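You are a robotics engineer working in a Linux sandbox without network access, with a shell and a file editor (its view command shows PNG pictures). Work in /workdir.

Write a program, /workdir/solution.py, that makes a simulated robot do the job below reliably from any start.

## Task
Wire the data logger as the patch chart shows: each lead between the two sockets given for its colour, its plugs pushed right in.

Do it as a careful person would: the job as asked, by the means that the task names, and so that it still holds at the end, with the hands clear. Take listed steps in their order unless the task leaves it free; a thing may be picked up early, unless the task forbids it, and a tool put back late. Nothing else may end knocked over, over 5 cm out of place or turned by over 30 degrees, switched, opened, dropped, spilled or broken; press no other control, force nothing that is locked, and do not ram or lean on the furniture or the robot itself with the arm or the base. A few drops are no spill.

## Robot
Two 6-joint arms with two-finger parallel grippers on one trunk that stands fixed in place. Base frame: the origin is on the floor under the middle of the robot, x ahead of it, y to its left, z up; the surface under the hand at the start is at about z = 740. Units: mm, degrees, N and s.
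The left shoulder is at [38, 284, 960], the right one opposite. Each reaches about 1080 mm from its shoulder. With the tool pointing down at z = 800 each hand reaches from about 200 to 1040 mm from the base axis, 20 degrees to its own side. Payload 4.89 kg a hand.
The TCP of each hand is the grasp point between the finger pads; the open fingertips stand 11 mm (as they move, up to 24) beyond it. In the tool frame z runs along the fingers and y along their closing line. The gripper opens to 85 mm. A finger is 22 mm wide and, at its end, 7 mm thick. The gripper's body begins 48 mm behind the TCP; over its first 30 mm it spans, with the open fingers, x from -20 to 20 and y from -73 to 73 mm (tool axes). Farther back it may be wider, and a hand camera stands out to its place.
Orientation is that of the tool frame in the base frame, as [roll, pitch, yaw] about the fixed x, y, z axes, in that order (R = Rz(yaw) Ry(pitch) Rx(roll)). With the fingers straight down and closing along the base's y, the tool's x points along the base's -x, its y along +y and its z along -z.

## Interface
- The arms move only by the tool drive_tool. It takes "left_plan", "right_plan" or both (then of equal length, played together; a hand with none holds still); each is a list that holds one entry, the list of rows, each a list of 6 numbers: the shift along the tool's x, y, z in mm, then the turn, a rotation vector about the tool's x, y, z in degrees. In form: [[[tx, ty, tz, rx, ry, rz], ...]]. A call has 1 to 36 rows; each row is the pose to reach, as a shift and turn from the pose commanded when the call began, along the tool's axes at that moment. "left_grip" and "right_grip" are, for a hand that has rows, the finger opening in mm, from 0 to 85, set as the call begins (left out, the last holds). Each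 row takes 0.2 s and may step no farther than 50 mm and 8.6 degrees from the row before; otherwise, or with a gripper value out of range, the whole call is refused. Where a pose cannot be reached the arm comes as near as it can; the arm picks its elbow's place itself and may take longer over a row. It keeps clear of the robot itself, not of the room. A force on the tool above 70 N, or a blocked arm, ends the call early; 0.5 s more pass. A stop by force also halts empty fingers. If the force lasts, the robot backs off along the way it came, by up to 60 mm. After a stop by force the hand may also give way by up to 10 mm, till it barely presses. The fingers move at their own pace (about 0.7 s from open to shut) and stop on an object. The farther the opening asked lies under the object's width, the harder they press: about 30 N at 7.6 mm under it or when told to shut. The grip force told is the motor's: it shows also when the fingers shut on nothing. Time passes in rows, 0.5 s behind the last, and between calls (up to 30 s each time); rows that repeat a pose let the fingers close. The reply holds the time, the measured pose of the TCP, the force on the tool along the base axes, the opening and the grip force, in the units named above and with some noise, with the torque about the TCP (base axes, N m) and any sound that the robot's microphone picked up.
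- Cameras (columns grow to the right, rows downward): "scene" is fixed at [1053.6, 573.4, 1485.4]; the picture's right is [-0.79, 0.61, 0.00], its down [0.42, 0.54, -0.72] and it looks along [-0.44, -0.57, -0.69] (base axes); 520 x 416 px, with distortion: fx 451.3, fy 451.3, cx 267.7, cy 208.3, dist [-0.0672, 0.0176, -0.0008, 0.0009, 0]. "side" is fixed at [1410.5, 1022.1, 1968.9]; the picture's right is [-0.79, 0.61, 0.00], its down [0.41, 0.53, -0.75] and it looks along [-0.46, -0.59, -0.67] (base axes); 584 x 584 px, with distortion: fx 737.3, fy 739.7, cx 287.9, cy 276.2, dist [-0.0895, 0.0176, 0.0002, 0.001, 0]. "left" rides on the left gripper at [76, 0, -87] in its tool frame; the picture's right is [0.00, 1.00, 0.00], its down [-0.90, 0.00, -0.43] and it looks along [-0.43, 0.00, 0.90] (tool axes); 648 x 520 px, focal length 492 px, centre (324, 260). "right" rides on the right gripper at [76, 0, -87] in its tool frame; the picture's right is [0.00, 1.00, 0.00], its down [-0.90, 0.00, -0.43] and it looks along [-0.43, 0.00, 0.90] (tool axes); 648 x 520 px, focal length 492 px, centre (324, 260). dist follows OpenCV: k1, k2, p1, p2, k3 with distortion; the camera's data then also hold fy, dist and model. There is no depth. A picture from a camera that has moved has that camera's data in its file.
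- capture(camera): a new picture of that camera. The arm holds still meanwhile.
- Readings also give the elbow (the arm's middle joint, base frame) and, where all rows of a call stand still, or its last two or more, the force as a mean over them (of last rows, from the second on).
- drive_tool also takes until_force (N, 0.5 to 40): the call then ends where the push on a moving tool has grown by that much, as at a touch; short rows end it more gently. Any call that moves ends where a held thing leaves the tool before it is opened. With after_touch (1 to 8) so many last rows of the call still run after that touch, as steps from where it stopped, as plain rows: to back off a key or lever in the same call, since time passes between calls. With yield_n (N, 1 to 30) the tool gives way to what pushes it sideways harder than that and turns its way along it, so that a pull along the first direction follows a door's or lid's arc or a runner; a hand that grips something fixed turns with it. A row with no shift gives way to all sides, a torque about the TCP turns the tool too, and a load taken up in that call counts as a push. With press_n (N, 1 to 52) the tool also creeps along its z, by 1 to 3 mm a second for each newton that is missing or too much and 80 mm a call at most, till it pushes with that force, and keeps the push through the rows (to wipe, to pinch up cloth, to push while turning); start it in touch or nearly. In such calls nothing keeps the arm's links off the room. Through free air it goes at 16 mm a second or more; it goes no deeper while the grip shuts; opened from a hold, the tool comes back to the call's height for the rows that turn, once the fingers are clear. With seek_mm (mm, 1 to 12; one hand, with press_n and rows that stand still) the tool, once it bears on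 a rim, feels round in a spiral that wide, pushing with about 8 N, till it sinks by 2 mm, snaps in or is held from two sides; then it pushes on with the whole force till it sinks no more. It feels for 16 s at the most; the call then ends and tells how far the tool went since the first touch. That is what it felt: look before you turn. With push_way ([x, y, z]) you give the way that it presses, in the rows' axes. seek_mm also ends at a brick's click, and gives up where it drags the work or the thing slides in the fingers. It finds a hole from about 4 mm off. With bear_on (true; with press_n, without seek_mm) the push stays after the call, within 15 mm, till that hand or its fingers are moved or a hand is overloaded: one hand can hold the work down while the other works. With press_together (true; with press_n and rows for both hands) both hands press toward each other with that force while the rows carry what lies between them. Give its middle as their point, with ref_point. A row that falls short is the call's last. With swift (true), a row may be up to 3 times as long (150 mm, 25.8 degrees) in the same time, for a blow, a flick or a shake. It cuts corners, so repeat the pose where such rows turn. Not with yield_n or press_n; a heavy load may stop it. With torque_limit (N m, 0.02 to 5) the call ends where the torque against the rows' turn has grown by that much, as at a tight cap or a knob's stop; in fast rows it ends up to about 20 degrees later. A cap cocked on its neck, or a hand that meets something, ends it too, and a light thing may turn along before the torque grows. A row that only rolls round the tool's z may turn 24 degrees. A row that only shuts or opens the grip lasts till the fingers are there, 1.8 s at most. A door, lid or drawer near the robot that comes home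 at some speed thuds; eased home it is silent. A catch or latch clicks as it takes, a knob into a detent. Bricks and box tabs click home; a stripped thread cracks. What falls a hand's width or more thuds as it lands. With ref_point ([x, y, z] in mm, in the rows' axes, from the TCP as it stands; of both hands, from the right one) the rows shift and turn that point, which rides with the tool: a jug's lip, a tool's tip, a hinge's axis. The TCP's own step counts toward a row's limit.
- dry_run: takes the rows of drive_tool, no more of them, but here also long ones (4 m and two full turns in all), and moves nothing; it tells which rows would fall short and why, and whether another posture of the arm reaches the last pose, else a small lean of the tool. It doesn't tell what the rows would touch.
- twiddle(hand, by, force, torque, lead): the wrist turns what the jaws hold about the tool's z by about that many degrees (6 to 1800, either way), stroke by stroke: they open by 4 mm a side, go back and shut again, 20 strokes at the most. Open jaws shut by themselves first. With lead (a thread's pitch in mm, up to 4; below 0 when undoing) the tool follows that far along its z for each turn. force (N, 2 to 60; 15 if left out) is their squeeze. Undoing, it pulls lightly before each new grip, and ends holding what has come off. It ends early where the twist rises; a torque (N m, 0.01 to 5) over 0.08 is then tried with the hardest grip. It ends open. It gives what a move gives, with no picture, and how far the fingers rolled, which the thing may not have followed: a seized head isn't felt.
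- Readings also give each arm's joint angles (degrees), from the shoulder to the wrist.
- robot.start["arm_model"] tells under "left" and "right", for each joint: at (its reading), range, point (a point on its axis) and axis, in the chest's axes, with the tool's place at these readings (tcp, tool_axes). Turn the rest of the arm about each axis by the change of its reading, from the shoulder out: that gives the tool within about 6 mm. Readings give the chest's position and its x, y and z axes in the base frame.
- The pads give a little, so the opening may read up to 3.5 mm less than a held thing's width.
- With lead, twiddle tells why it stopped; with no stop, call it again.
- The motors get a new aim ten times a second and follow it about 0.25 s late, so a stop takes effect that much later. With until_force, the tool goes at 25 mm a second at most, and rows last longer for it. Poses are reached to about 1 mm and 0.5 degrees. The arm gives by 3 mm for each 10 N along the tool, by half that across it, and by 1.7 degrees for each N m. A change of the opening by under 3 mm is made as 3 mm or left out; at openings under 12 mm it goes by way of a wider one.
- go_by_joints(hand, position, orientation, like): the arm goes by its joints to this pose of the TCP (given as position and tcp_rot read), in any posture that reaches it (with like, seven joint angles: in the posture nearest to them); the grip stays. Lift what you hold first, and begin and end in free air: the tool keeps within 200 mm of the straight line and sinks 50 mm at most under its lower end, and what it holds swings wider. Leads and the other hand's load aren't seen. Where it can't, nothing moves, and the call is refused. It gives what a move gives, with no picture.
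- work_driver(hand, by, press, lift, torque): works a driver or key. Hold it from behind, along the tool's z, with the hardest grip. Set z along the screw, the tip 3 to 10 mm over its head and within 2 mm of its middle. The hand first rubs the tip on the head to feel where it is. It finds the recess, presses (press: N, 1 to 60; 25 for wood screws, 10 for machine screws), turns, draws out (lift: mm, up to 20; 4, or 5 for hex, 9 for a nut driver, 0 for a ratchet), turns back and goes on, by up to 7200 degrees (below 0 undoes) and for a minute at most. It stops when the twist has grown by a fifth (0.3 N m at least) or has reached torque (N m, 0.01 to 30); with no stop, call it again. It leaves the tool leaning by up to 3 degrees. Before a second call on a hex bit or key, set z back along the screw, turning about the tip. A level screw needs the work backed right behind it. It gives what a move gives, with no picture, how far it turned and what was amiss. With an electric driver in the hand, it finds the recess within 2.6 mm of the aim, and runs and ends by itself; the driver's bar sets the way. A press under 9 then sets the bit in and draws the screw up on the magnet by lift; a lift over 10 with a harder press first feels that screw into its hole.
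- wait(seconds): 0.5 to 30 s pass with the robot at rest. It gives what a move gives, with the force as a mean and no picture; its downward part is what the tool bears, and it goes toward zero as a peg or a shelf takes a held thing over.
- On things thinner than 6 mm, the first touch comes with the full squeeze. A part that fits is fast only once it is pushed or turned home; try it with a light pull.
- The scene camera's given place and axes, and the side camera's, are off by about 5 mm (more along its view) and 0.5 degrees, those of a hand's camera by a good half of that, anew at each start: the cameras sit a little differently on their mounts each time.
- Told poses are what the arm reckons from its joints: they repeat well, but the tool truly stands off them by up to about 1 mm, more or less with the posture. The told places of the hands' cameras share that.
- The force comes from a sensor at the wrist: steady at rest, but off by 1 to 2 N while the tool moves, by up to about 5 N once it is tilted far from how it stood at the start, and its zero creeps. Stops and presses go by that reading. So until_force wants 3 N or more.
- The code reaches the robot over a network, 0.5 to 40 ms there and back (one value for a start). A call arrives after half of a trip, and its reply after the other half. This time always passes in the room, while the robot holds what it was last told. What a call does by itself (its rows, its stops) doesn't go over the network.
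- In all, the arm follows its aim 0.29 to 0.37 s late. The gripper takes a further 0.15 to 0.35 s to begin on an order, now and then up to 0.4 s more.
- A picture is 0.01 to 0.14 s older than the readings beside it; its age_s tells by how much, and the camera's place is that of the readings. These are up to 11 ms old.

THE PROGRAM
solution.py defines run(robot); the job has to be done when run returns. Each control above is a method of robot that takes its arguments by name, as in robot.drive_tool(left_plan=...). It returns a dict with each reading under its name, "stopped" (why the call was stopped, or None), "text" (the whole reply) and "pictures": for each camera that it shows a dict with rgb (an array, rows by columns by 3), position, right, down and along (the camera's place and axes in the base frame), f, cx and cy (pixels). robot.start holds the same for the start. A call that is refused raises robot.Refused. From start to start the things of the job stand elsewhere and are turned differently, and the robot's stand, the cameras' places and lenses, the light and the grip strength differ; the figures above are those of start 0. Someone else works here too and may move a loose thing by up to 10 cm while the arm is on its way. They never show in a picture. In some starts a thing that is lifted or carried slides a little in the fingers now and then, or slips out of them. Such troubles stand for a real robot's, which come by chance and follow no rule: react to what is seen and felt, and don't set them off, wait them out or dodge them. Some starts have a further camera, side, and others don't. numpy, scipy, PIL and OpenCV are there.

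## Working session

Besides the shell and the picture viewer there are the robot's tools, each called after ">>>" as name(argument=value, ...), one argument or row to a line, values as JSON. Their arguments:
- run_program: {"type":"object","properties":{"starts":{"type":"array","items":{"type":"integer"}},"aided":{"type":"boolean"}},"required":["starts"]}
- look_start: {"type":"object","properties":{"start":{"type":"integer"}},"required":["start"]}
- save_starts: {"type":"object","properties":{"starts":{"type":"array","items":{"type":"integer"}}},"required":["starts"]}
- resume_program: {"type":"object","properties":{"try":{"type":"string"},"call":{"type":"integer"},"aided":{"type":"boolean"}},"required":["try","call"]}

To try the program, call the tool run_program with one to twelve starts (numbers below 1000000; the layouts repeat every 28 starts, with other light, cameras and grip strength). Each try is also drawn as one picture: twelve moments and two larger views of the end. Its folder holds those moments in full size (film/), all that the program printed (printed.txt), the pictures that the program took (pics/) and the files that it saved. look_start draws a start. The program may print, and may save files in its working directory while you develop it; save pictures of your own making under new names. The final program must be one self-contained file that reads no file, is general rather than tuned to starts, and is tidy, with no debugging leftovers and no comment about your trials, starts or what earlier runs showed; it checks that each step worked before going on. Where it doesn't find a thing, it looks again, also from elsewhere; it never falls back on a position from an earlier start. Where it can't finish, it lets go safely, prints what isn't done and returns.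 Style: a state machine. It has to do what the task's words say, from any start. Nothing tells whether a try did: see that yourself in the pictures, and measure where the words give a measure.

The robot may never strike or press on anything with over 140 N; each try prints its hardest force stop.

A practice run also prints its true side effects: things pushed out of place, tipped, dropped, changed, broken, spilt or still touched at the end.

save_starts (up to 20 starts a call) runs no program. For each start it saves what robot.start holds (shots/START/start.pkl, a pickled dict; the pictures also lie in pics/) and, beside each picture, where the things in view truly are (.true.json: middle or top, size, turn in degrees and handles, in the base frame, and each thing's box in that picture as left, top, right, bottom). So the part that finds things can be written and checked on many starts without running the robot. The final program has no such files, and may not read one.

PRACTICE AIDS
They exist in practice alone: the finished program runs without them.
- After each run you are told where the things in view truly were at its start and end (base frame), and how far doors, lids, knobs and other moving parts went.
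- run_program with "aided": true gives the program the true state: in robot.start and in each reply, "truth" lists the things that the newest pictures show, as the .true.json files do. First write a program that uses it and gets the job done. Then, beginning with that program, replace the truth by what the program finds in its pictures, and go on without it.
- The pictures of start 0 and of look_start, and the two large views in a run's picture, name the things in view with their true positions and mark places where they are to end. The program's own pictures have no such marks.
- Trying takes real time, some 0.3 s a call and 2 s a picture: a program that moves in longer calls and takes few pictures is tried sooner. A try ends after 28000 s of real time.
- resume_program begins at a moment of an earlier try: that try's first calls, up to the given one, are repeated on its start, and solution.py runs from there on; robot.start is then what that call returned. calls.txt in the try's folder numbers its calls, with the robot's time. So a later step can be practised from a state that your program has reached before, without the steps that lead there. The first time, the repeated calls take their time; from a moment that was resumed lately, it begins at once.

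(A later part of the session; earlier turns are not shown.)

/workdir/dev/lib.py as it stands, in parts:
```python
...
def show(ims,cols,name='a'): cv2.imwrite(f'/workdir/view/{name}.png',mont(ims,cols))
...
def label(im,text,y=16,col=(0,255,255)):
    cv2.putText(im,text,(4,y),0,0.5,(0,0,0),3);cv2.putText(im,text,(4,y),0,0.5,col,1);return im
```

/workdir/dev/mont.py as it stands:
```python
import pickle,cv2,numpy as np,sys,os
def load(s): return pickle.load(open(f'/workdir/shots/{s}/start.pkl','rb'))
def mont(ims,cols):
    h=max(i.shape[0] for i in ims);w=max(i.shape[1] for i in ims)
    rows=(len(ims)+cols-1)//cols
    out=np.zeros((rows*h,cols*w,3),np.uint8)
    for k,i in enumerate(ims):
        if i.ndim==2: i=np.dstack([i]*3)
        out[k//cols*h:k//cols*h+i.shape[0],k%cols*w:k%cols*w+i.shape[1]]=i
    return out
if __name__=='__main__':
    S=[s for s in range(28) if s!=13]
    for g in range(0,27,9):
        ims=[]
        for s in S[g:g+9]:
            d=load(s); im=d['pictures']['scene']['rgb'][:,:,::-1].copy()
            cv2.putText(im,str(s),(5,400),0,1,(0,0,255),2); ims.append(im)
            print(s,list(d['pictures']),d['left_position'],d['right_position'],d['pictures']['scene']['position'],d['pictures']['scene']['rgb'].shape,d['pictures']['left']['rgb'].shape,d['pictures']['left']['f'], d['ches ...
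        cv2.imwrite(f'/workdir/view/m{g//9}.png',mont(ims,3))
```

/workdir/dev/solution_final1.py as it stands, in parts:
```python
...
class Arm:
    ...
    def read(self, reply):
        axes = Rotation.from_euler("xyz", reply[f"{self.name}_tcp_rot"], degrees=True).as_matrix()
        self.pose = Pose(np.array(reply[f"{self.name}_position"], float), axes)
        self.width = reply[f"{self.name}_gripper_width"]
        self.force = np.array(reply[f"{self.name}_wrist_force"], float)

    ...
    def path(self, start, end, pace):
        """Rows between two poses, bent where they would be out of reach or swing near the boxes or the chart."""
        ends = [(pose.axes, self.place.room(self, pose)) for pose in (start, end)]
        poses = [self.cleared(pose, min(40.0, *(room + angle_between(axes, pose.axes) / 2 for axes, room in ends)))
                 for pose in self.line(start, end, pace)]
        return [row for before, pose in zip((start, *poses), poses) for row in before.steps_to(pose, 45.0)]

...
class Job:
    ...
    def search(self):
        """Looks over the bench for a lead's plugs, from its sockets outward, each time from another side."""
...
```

>>> run_program(
  starts=[289,290,291,292,294,295,296,298,299,305,306,307],
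)

```text
start 289: the program ran to its end; ended at 1038 s after 509 calls; force stops 0; side effects: none; picture: runs/027_start289/film.png
truly, at the start (base frame, mm): green lead middle [962.0, 208.0, 741.0]; green plug middle [969.0, 87.0, 747.0], turned 171.0 degrees; green plug middle [918.0, 95.0, 747.0], turned 171.0 degrees; yellow lead middle [861.0, 85.0, 743.0]; yellow plug middle [897.0, -30.0, 747.0], turned -175.0 degrees; yellow plug middle [845.0, -35.0, 747.0], turned -175.0 degrees; blue lead middle [708.0, 91.0, 743.0]; blue plug middle [765.0, -16.0, 747.0], turned -164.0 degrees; blue plug middle [715.0, -29.0, 747.0], turned -164.0 degrees; red lead middle [658.0, 111.0, 744.0]; red plug middle [668.0, -13.0, 747.0], turned 176.0 degrees; red plug middle [619.0, 0.0, 747.0], turned 174.0 degrees; purple lead middle [554.0, 105.0, 743.0]; purple plug middle [566.0, -15.0, 747.0], turned 173.0 degrees; purple plug middle [514.0, -9.0, 747.0], turned 173.0 degrees; orange lead middle [416.0, 147.0, 743.0]
truly, at the end (base frame, mm): green lead middle [781.0, 10.0, 771.0]; green plug middle [650.0, -83.0, 772.0], turned 180.0 degrees; green plug middle [894.0, -83.0, 772.0], turned 180.0 degrees; yellow lead middle [856.0, 27.0, 753.0]; yellow plug middle [936.0, -83.0, 772.0], turned -180.0 degrees; yellow plug middle [776.0, -83.0, 772.0], turned 180.0 degrees; blue lead middle [773.0, 28.0, 755.0]; blue plug middle [852.0, -83.0, 772.0], turned -180.0 degrees; blue plug middle [692.0, -83.0, 772.0], turned 180.0 degrees; red lead middle [853.0, -5.0, 769.0]; red plug middle [734.0, -83.0, 772.0], turned 180.0 degrees; red plug middle [978.0, -83.0, 772.0], turned -180.0 degrees; purple lead middle [462.0, 27.0, 782.0]; purple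 plug middle [524.0, -83.0, 772.0], turned -180.0 degrees; purple plug middle [447.0, -83.0, 772.0], turned -180.0 degrees; orange lead middle [507.0, 22.0, 757.0]

start 290: the simulator could not run this start; take another

start 291: the program ran to its end; ended at 1367 s after 592 calls; force stops 0; side effects: none; picture: runs/027_start291/film.png
truly, at the start (base frame, mm): green lead middle [909.0, 117.0, 743.0]; green plug middle [991.0, 28.0, 747.0], turned -150.0 degrees; green plug middle [946.0, 2.0, 747.0], turned -150.0 degrees; yellow lead middle [824.0, 152.0, 744.0]; yellow plug middle [883.0, 33.0, 747.0], turned -163.0 degrees; yellow plug middle [830.0, 46.0, 747.0], turned -156.0 degrees; blue lead middle [761.0, 141.0, 744.0]; blue plug middle [790.0, 25.0, 747.0], turned -176.0 degrees; blue plug middle [739.0, 21.0, 747.0], turned -178.0 degrees; red lead middle [617.0, 113.0, 744.0]; red plug middle [684.0, 11.0, 747.0], turned -158.0 degrees; red plug middle [634.0, -7.0, 747.0], turned -161.0 degrees; purple lead middle [551.0, 99.0, 744.0]; purple plug middle [578.0, -14.0, 747.0], turned -177.0 degrees; purple plug middle [526.0, -24.0, 747.0], turned -180.0 degrees; orange lead middle [413.0, 110.0, 743.0]
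truly, at the end (base frame, mm): green lead middle [777.0, 13.0, 761.0]; green plug middle [894.0, -83.0, 772.0], turned -180.0 degrees; green plug middle [650.0, -83.0, 772.0], turned 119.0 degrees; yellow lead middle [856.0, 28.0, 755.0]; yellow plug middle [936.0, -83.0, 772.0], turned -180.0 degrees; yellow plug middle [776.0, -83.0, 772.0], turned 180.0 degrees; blue lead middle [771.0, 28.0, 754.0]; blue plug middle [852.0, -83.0, 772.0], turned -180.0 degrees; blue plug middle [692.0, -83.0, 772.0], turned 180.0 degrees; red lead middle [860.0, -12.0, 767.0]; red plug middle [978.0, -83.0, 772.0], turned -180.0 degrees; red plug middle [734.0, -83.0, 772.0], turned 180.0 degrees; purple lead middle [487.0, 33.0, 755.0]; purple plug middle [524.0, -83.0, 772.0], turned -180.0 degrees; purple plug middle [447.0, -83.0, 772.0], turned 180.0 degrees; orange lead middle [503.0, 22.0, 763.0]

start 292: the program ran to its end; ended at 1267 s after 589 calls; force stops 0; side effects: none; picture: runs/027_start292/film.png
truly, at the start (base frame, mm): green lead middle [1006.0, 154.0, 743.0]; green plug middle [1008.0, 32.0, 747.0], turned 168.0 degrees; green plug middle [957.0, 43.0, 747.0], turned 168.0 degrees; yellow lead middle [905.0, 154.0, 743.0]; yellow plug middle [909.0, 33.0, 747.0], turned 170.0 degrees; yellow plug middle [858.0, 43.0, 747.0], turned 170.0 degrees; blue lead middle [751.0, 168.0, 743.0]; blue plug middle [805.0, 59.0, 747.0], turned -166.0 degrees; blue plug middle [754.0, 47.0, 747.0], turned -166.0 degrees; red lead middle [672.0, 157.0, 743.0]; red plug middle [693.0, 38.0, 747.0], turned 177.0 degrees; red plug middle [641.0, 40.0, 747.0], turned 177.0 degrees; purple lead middle [523.0, 178.0, 743.0]; purple plug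 middle [555.0, 61.0, 747.0], turned -177.0 degrees; purple plug middle [503.0, 59.0, 747.0], turned -177.0 degrees; orange lead middle [451.0, 179.0, 743.0]
truly, at the end (base frame, mm): green lead middle [773.0, 64.0, 763.0]; green plug middle [894.0, -33.0, 772.0], turned -180.0 degrees; green plug middle [650.0, -33.0, 772.0], turned -180.0 degrees; yellow lead middle [855.0, 78.0, 755.0]; yellow plug middle [936.0, -33.0, 772.0], turned -180.0 degrees; yellow plug middle [776.0, -33.0, 772.0], turned 180.0 degrees; blue lead middle [773.0, 78.0, 755.0]; blue plug middle [852.0, -33.0, 772.0], turned -180.0 degrees; blue plug middle [692.0, -33.0, 772.0], turned 180.0 degrees; red lead middle [859.0, 35.0, 767.0]; red plug middle [978.0, -33.0, 772.0], turned -180.0 degrees; red plug middle [734.0, -33.0, 772.0], turned 180.0 degrees; purple lead middle [484.0, 83.0, 754.0]; purple plug middle [524.0, -33.0, 772.0], turned -180.0 degrees; purple plug middle [447.0, -33.0, 772.0], turned 180.0 degrees; orange lead middle [506.0, 73.0, 758.0]

start 294: the program ran to its end; ended at 1256 s after 579 calls; force stops 0; side effects: none; picture: runs/027_start294/film.png
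truly, at the start (base frame, mm): green lead middle [982.0, 139.0, 743.0]; green plug middle [996.0, 19.0, 747.0], turned 174.0 degrees; green plug middle [944.0, 24.0, 747.0], turned 174.0 degrees; yellow lead middle [857.0, 171.0, 743.0]; yellow plug middle [867.0, 50.0, 747.0], turned 173.0 degrees; yellow plug middle [816.0, 57.0, 747.0], turned 173.0 degrees; blue lead middle [788.0, 204.0, 743.0]; blue plug middle [769.0, 85.0, 747.0], turned 158.0 degrees; blue plug middle [721.0, 104.0, 747.0], turned 158.0 degrees; red lead middle [730.0, 138.0, 744.0]; red plug middle [715.0, 18.0, 747.0], turned 161.0 degrees; red plug middle [666.0, 35.0, 747.0], turned 161.0 degrees; purple lead middle [599.0, 185.0, 743.0]; purple plug middle [580.0, 65.0, 747.0], turned 158.0 degrees; purple plug middle [531.0, 85.0, 747.0], turned 158.0 degrees; orange lead middle [423.0, 167.0, 743.0]
truly, at the end (base frame, mm): green lead middle [774.0, 65.0, 763.0]; green plug middle [894.0, -33.0, 772.0], turned -180.0 degrees; green plug middle [650.0, -33.0, 772.0], turned -180.0 degrees; yellow lead middle [854.0, 78.0, 754.0]; yellow plug middle [936.0, -33.0, 772.0], turned -180.0 degrees; yellow plug middle [776.0, -33.0, 772.0], turned 180.0 degrees; blue lead middle [771.0, 78.0, 756.0]; blue plug middle [852.0, -33.0, 772.0], turned -180.0 degrees; blue plug middle [692.0, -33.0, 772.0], turned 180.0 degrees; red lead middle [856.0, 64.0, 759.0]; red plug middle [978.0, -33.0, 772.0], turned -180.0 degrees; red plug middle [734.0, -33.0, 772.0], turned 180.0 degrees; purple lead middle [487.0, 84.0, 755.0]; purple plug middle [524.0, -32.0, 772.0], turned 180.0 degrees; purple plug middle [447.0, -33.0, 772.0], turned 180.0 degrees; orange lead middle [506.0, 73.0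, 759.0]

start 295: the simulator could not run this start; take another

start 296: the program ran to its end; ended at 1323 s after 621 calls; force stops 0; side effects: none; picture: runs/027_start296/film.png
truly, at the start (base frame, mm): green lead middle [997.0, 139.0, 743.0]; green plug middle [1032.0, 23.0, 747.0], turned -176.0 degrees; green plug middle [980.0, 19.0, 747.0], turned -176.0 degrees; yellow lead middle [865.0, 148.0, 743.0]; yellow plug middle [878.0, 28.0, 747.0], turned 174.0 degrees; yellow plug middle [826.0, 33.0, 747.0], turned 174.0 degrees; blue lead middle [733.0, 140.0, 743.0]; blue plug middle [766.0, 24.0, 747.0], turned -177.0 degrees; blue plug middle [714.0, 21.0, 747.0], turned -177.0 degrees; red lead middle [649.0, 155.0, 743.0]; red plug middle [670.0, 36.0, 747.0], turned 177.0 degrees; red plug middle [618.0, 38.0, 747.0], turned 177.0 degrees; purple lead middle [490.0, 150.0, 744.0]; purple plug middle [558.0, 50.0, 747.0], turned -157.0 degrees; purple plug middle [510.0, 30.0, 747.0], turned -158.0 degrees; orange lead middle [439.0, 163.0, 744.0]
truly, at the end (base frame, mm): green lead middle [782.0, 62.0, 777.0]; green plug middle [894.0, -33.0, 772.0], turned 180.0 degrees; green plug middle [650.0, -33.0, 772.0], turned 180.0 degrees; yellow lead middle [855.0, 77.0, 753.0]; yellow plug middle [936.0, -33.0, 772.0], turned -180.0 degrees; yellow plug middle [776.0, -33.0, 772.0], turned 180.0 degrees; blue lead middle [771.0, 78.0, 754.0]; blue plug middle [852.0, -33.0, 772.0], turned -180.0 degrees; blue plug middle [692.0, -33.0, 772.0], turned 180.0 degrees; red lead middle [853.0, 49.0, 768.0]; red plug middle [734.0, -33.0, 772.0], turned 180.0 degrees; red plug middle [978.0, -33.0, 772.0], turned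 -180.0 degrees; purple lead middle [468.0, 75.0, 759.0]; purple plug middle [524.0, -33.0, 772.0], turned 180.0 degrees; purple plug middle [447.0, -33.0, 772.0], turned -180.0 degrees; orange lead middle [493.0, 65.0, 760.0]

start 298: the program ran to its end; ended at 1004 s after 492 calls; force stops 0; side effects: none; picture: runs/027_start298/film.png
truly, at the start (base frame, mm): green lead middle [1022.0, 129.0, 743.0]; green plug middle [1002.0, 10.0, 747.0], turned 158.0 degrees; green plug middle [953.0, 30.0, 747.0], turned 158.0 degrees; yellow lead middle [875.0, 181.0, 742.0]; yellow plug middle [873.0, 60.0, 747.0], turned 167.0 degrees; yellow plug middle [823.0, 71.0, 747.0], turned 167.0 degrees; blue lead middle [731.0, 138.0, 743.0]; blue plug middle [762.0, 21.0, 747.0], turned -178.0 degrees; blue plug middle [710.0, 19.0, 747.0], turned -178.0 degrees; red lead middle [645.0, 114.0, 743.0]; red plug middle [673.0, -4.0, 747.0], turned -179.0 degrees; red plug middle [621.0, -5.0, 747.0], turned -179.0 degrees; purple lead middle [551.0, 96.0, 743.0]; purple plug middle [577.0, -22.0, 747.0], turned -180.0 degrees; purple plug middle [525.0, -22.0, 747.0], turned 180.0 degrees; orange lead middle [452.0, 97.0, 743.0]
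truly, at the end (base frame, mm): green lead middle [781.0, 13.0, 774.0]; green plug middle [894.0, -83.0, 772.0], turned 180.0 degrees; green plug middle [650.0, -83.0, 772.0], turned 180.0 degrees; yellow lead middle [855.0, 27.0, 753.0]; yellow plug middle [936.0, -83.0, 772.0], turned -180.0 degrees; yellow plug middle [776.0, -83.0, 772.0], turned 180.0 degrees; blue lead middle [772.0, 28.0, 755.0]; blue plug middle [852.0, -83.0, 772.0], turned -180.0 degrees; blue plug middle [692.0, -83.0, 772.0], turned 180.0 degrees; red lead middle [853.0, -2.0, 768.0]; red plug middle [734.0, -83.0, 772.0], turned 180.0 degrees; red plug middle [978.0, -83.0, 772.0], turned -180.0 degrees; purple lead middle [486.0, 33.0, 754.0]; purple plug middle [524.0, -83.0, 772.0], turned -180.0 degrees; purple plug middle [447.0, -83.0, 772.0], turned 180.0 degrees; orange lead middle [505.0, 23.0, 758.0]

start 299: the program ran to its end; ended at 1309 s after 612 calls; force stops 0; side effects: none; picture: runs/027_start299/film.png
truly, at the start (base frame, mm): green lead middle [1022.0, 243.0, 743.0]; green plug middle [1017.0, 122.0, 747.0], turned 165.0 degrees; green plug middle [967.0, 136.0, 747.0], turned 165.0 degrees; yellow lead middle [836.0, 217.0, 744.0]; yellow plug middle [906.0, 112.0, 747.0], turned -158.0 degrees; yellow plug middle [854.0, 103.0, 747.0], turned -156.0 degrees; blue lead middle [767.0, 226.0, 744.0]; blue plug middle [782.0, 112.0, 747.0], turned 174.0 degrees; blue plug middle [731.0, 105.0, 747.0], turned 173.0 degrees; red lead middle [668.0, 199.0, 743.0]; red plug middle [690.0, 80.0, 747.0], turned 178.0 degrees; red plug middle [638.0, 82.0, 747.0], turned 178.0 degrees; purple lead middle [526.0, 194.0, 743.0]; purple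 plug middle [570.0, 82.0, 747.0], turned -171.0 degrees; purple plug middle [518.0, 73.0, 747.0], turned -171.0 degrees; orange lead middle [447.0, 201.0, 743.0]
truly, at the end (base frame, mm): green lead middle [773.0, 105.0, 772.0]; green plug middle [650.0, 17.0, 772.0], turned 180.0 degrees; green plug middle [894.0, 17.0, 772.0], turned -180.0 degrees; yellow lead middle [856.0, 128.0, 755.0]; yellow plug middle [936.0, 17.0, 772.0], turned -180.0 degrees; yellow plug middle [776.0, 17.0, 772.0], turned 180.0 degrees; blue lead middle [774.0, 128.0, 754.0]; blue plug middle [852.0, 17.0, 772.0], turned -180.0 degrees; blue plug middle [692.0, 17.0, 772.0], turned 180.0 degrees; red lead middle [855.0, 114.0, 760.0]; red plug middle [978.0, 17.0, 772.0], turned -180.0 degrees; red plug middle [734.0, 17.0, 772.0], turned 180.0 degrees; purple lead middle [487.0, 133.0, 754.0]; purple plug middle [524.0, 17.0, 772.0], turned -180.0 degrees; purple plug middle [447.0, 17.0, 772.0], turned 180.0 degrees; orange lead middle [505.0, 123.0, 758.0]

start 305: the program ran to its end; ended at 1092 s after 532 calls; force stops 0; side effects: none; picture: runs/027_start305/film.png
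truly, at the start (base frame, mm): green lead middle [1036.0, 158.0, 743.0]; green plug middle [1035.0, 37.0, 747.0], turned 167.0 degrees; green plug middle [984.0, 49.0, 747.0], turned 167.0 degrees; yellow lead middle [861.0, 192.0, 742.0]; yellow plug middle [914.0, 83.0, 747.0], turned -166.0 degrees; yellow plug middle [863.0, 71.0, 747.0], turned -166.0 degrees; blue lead middle [813.0, 106.0, 743.0]; blue plug middle [819.0, -17.0, 747.0], turned 160.0 degrees; blue plug middle [770.0, 1.0, 747.0], turned 160.0 degrees; red lead middle [709.0, 107.0, 743.0]; red plug middle [720.0, -14.0, 747.0], turned 173.0 degrees; red plug middle [669.0, -7.0, 747.0], turned 173.0 degrees; purple lead middle [608.0, 125.0, 743.0]; purple plug middle [634.0, 7.0, 747.0], turned -180.0 degrees; purple plug middle [582.0, 7.0, 747.0], turned -180.0 degrees; orange lead middle [463.0, 151.0, 743.0]
truly, at the end (base frame, mm): green lead middle [830.0, 10.0, 766.0]; green plug middle [700.0, -83.0, 772.0], turned 180.0 degrees; green plug middle [944.0, -83.0, 772.0], turned -180.0 degrees; yellow lead middle [905.0, 29.0, 759.0]; yellow plug middle [986.0, -83.0, 772.0], turned 180.0 degrees; yellow plug middle [826.0, -83.0, 772.0], turned 180.0 degrees; blue lead middle [814.0, 26.0, 752.0]; blue plug middle [902.0, -83.0, 772.0], turned -180.0 degrees; blue plug middle [742.0, -83.0, 772.0], turned 180.0 degrees; red lead middle [904.0, -8.0, 764.0]; red plug middle [784.0, -83.0, 772.0], turned 180.0 degrees; red plug middle [1028.0, -83.0, 772.0], turned -180.0 degrees; purple lead middle [536.0, 34.0, 756.0]; purple plug middle [574.0, -83.0, 772.0], turned -180.0 degrees; purple plug middle [497.0, -83.0, 772.0], turned 180.0 degrees; orange lead middle [557.0,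 22.0, 756.0]

start 306: the program ran to its end; ended at 1475 s after 653 calls; force stops 0; side effects: none; picture: runs/027_start306/film.png
truly, at the start (base frame, mm): green lead middle [1004.0, 139.0, 743.0]; green plug middle [1022.0, 19.0, 747.0], turned 176.0 degrees; green plug middle [970.0, 23.0, 747.0], turned 176.0 degrees; yellow lead middle [862.0, 241.0, 742.0]; yellow plug middle [910.0, 128.0, 747.0], turned -167.0 degrees; yellow plug middle [861.0, 123.0, 747.0], turned -168.0 degrees; blue lead middle [853.0, 139.0, 743.0]; blue plug middle [856.0, 18.0, 747.0], turned 169.0 degrees; blue plug middle [805.0, 28.0, 747.0], turned 169.0 degrees; red lead middle [737.0, 134.0, 743.0]; red plug middle [759.0, 15.0, 747.0], turned 178.0 degrees; red plug middle [707.0, 17.0, 747.0], turned 178.0 degrees; purple lead middle [575.0, 196.0, 743.0]; purple plug middle [631.0, 89.0, 747.0], turned -165.0 degrees; purple plug middle [581.0, 75.0, 747.0], turned -165.0 degrees; orange lead middle [423.0, 208.0, 743.0]
truly, at the end (base frame, mm): green lead middle [829.0, 64.0, 765.0]; green plug middle [944.0, -33.0, 772.0], turned -180.0 degrees; green plug middle [700.0, -33.0, 772.0], turned 180.0 degrees; yellow lead middle [920.0, 71.0, 759.0]; yellow plug middle [986.0, -33.0, 772.0], turned 179.0 degrees; yellow plug middle [826.0, -33.0, 772.0], turned -180.0 degrees; blue lead middle [825.0, 78.0, 754.0]; blue plug middle [902.0, -33.0, 772.0], turned -180.0 degrees; blue plug middle [742.0, -33.0, 772.0], turned 180.0 degrees; red lead middle [905.0, 46.0, 767.0]; red plug middle [784.0, -33.0, 772.0], turned 180.0 degrees; red plug middle [1028.0, -33.0, 772.0], turned -180.0 degrees; purple lead middle [536.0, 83.0, 755.0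]; purple plug middle [574.0, -33.0, 772.0], turned -180.0 degrees; purple plug middle [497.0, -33.0, 772.0], turned 180.0 degrees; orange lead middle [557.0, 73.0, 759.0]

start 307: the program ran to its end; ended at 1278 s after 591 calls; force stops 0; side effects: none; picture: runs/027_start307/film.png
truly, at the start (base frame, mm): green lead middle [983.0, 164.0, 743.0]; green plug middle [997.0, 44.0, 747.0], turned 174.0 degrees; green plug middle [945.0, 50.0, 747.0], turned 174.0 degrees; yellow lead middle [852.0, 106.0, 743.0]; yellow plug middle [904.0, -3.0, 747.0], turned -167.0 degrees; yellow plug middle [853.0, -15.0, 747.0], turned -167.0 degrees; blue lead middle [762.0, 128.0, 743.0]; blue plug middle [775.0, 8.0, 747.0], turned 174.0 degrees; blue plug middle [723.0, 14.0, 747.0], turned 174.0 degrees; red lead middle [664.0, 86.0, 743.0]; red plug middle [687.0, -33.0, 747.0], turned 179.0 degrees; red plug middle [635.0, -32.0, 747.0], turned 179.0 degrees; purple lead middle [589.0, 137.0, 743.0]; purple plug middle [600.0, 17.0, 747.0], turned 173.0 degrees; purple plug middle [548.0, 24.0, 747.0], turned 173.0 degrees; orange lead middle [401.0, 127.0, 743.0]
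truly, at the end (base frame, mm): green lead middle [774.0, 15.0, 763.0]; green plug middle [894.0, -83.0, 772.0], turned -180.0 degrees; green plug middle [650.0, -83.0, 772.0], turned 180.0 degrees; yellow lead middle [856.0, 28.0, 755.0]; yellow plug middle [936.0, -83.0, 772.0], turned -180.0 degrees; yellow plug middle [776.0, -83.0, 772.0], turned 180.0 degrees; blue lead middle [773.0, 28.0, 755.0]; blue plug middle [852.0, -83.0, 772.0], turned -180.0 degrees; blue plug middle [692.0, -83.0, 772.0], turned 180.0 degrees; red lead middle [859.0, 15.0, 760.0]; red plug middle [978.0, -83.0, 772.0], turned -180.0 degrees; red plug middle [734.0, -83.0, 772.0], turned 180.0 degrees; purple lead middle [487.0, 33.0, 755.0]; purple plug middle [524.0, -83.0, 772.0], turned -180.0 degrees; purple plug middle [447.0, -83.0, 772.0], turned 180.0 degrees; orange lead middle [506.0, 23.0, 759.0]
```

```bash
cd /workdir && wc -c runs/027_*/printed.txt | tail -12; ls runs/027_start289; tail -3 runs/027_start289/calls.txt; cut -d' ' -f4- runs/027_*/calls.txt | sort | uniq -c | sort -rn | head; cat > dev/endpics.py <<'E'
exec(open('/workdir/dev/lib.py').read())
run=sys.argv[1]; ims=[]
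for s in sys.argv[2].split(','):
    files=sorted(glob.glob(f'/workdir/runs/{run}_start{s}/pics/*.png'),key=lambda f:int(os.path.basename(f).split('_')[0]))
    print(s,len(files),[os.path.basename(f) for f in files[-2:]])
    for f in files[-2:]:
        ims.append(label(cv2.imread(f)[90:330,40:610].copy(),f'{s} {os.path.basename(f)}'))
show(ims,2)
E
python dev/endpics.py 027 289,291,292,294,296
```

```text
0 runs/027_start289/printed.txt
0 runs/027_start291/printed.txt
0 runs/027_start292/printed.txt
0 runs/027_start294/printed.txt
0 runs/027_start296/printed.txt
0 runs/027_start298/printed.txt
0 runs/027_start299/printed.txt
0 runs/027_start305/printed.txt
0 runs/027_start306/printed.txt
0 runs/027_start307/printed.txt
0 total
calls.txt
film
film.png
pics
printed.txt
solution.py
507 1032.3 s drive_tool
508 1032.4 s capture
509 1037.5 s drive_tool
   4461 drive_tool
   1309 capture
289 117 ['560_left.png', '562_left.png']
291 145 ['646_left.png', '648_left.png']
292 140 ['643_left.png', '645_left.png']
294 137 ['633_left.png', '635_left.png']
296 142 ['677_left.png', '679_left.png']
```

View /workdir/view/a.png

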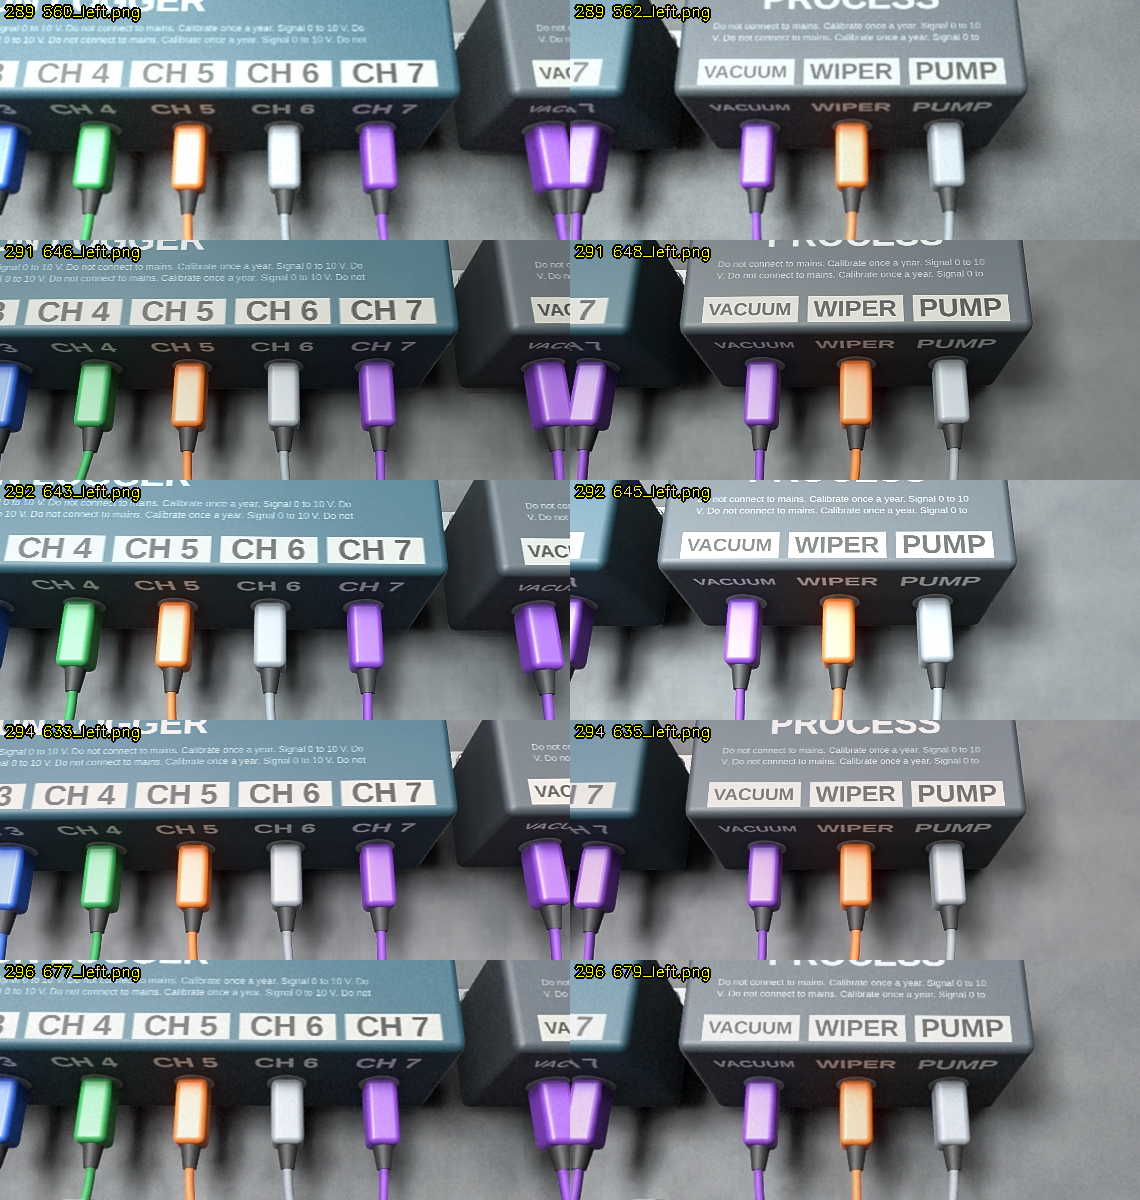

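```bash
cd /workdir && python dev/endpics.py 027 298,299,305,306,307 >/dev/null; cp view/a.png view/b.png; ls runs/027_start289/film; python - <<'E'
exec(open('/workdir/dev/lib.py').read())
ims=[]
for s in (289,291,292,294,296,298,299,305,306,307):
    f=sorted(glob.glob(f'/workdir/runs/027_start{s}/film/*.png'))
    im=cv2.imread([x for x in f if re.search(r'\d',os.path.basename(x))][-1]) if f else None
    ims.append(label(cv2.resize(im,(460,368),interpolation=cv2.INTER_AREA),str(s)))
show(ims,3,'c')
E
```

```text
00_0s.png
01_49s.png
02_83s.png
03_109s.png
04_155s.png
05_242s.png
06_343s.png
07_481s.png
08_666s.png
09_778s.png
10_915s.png
11_1038s.png
```

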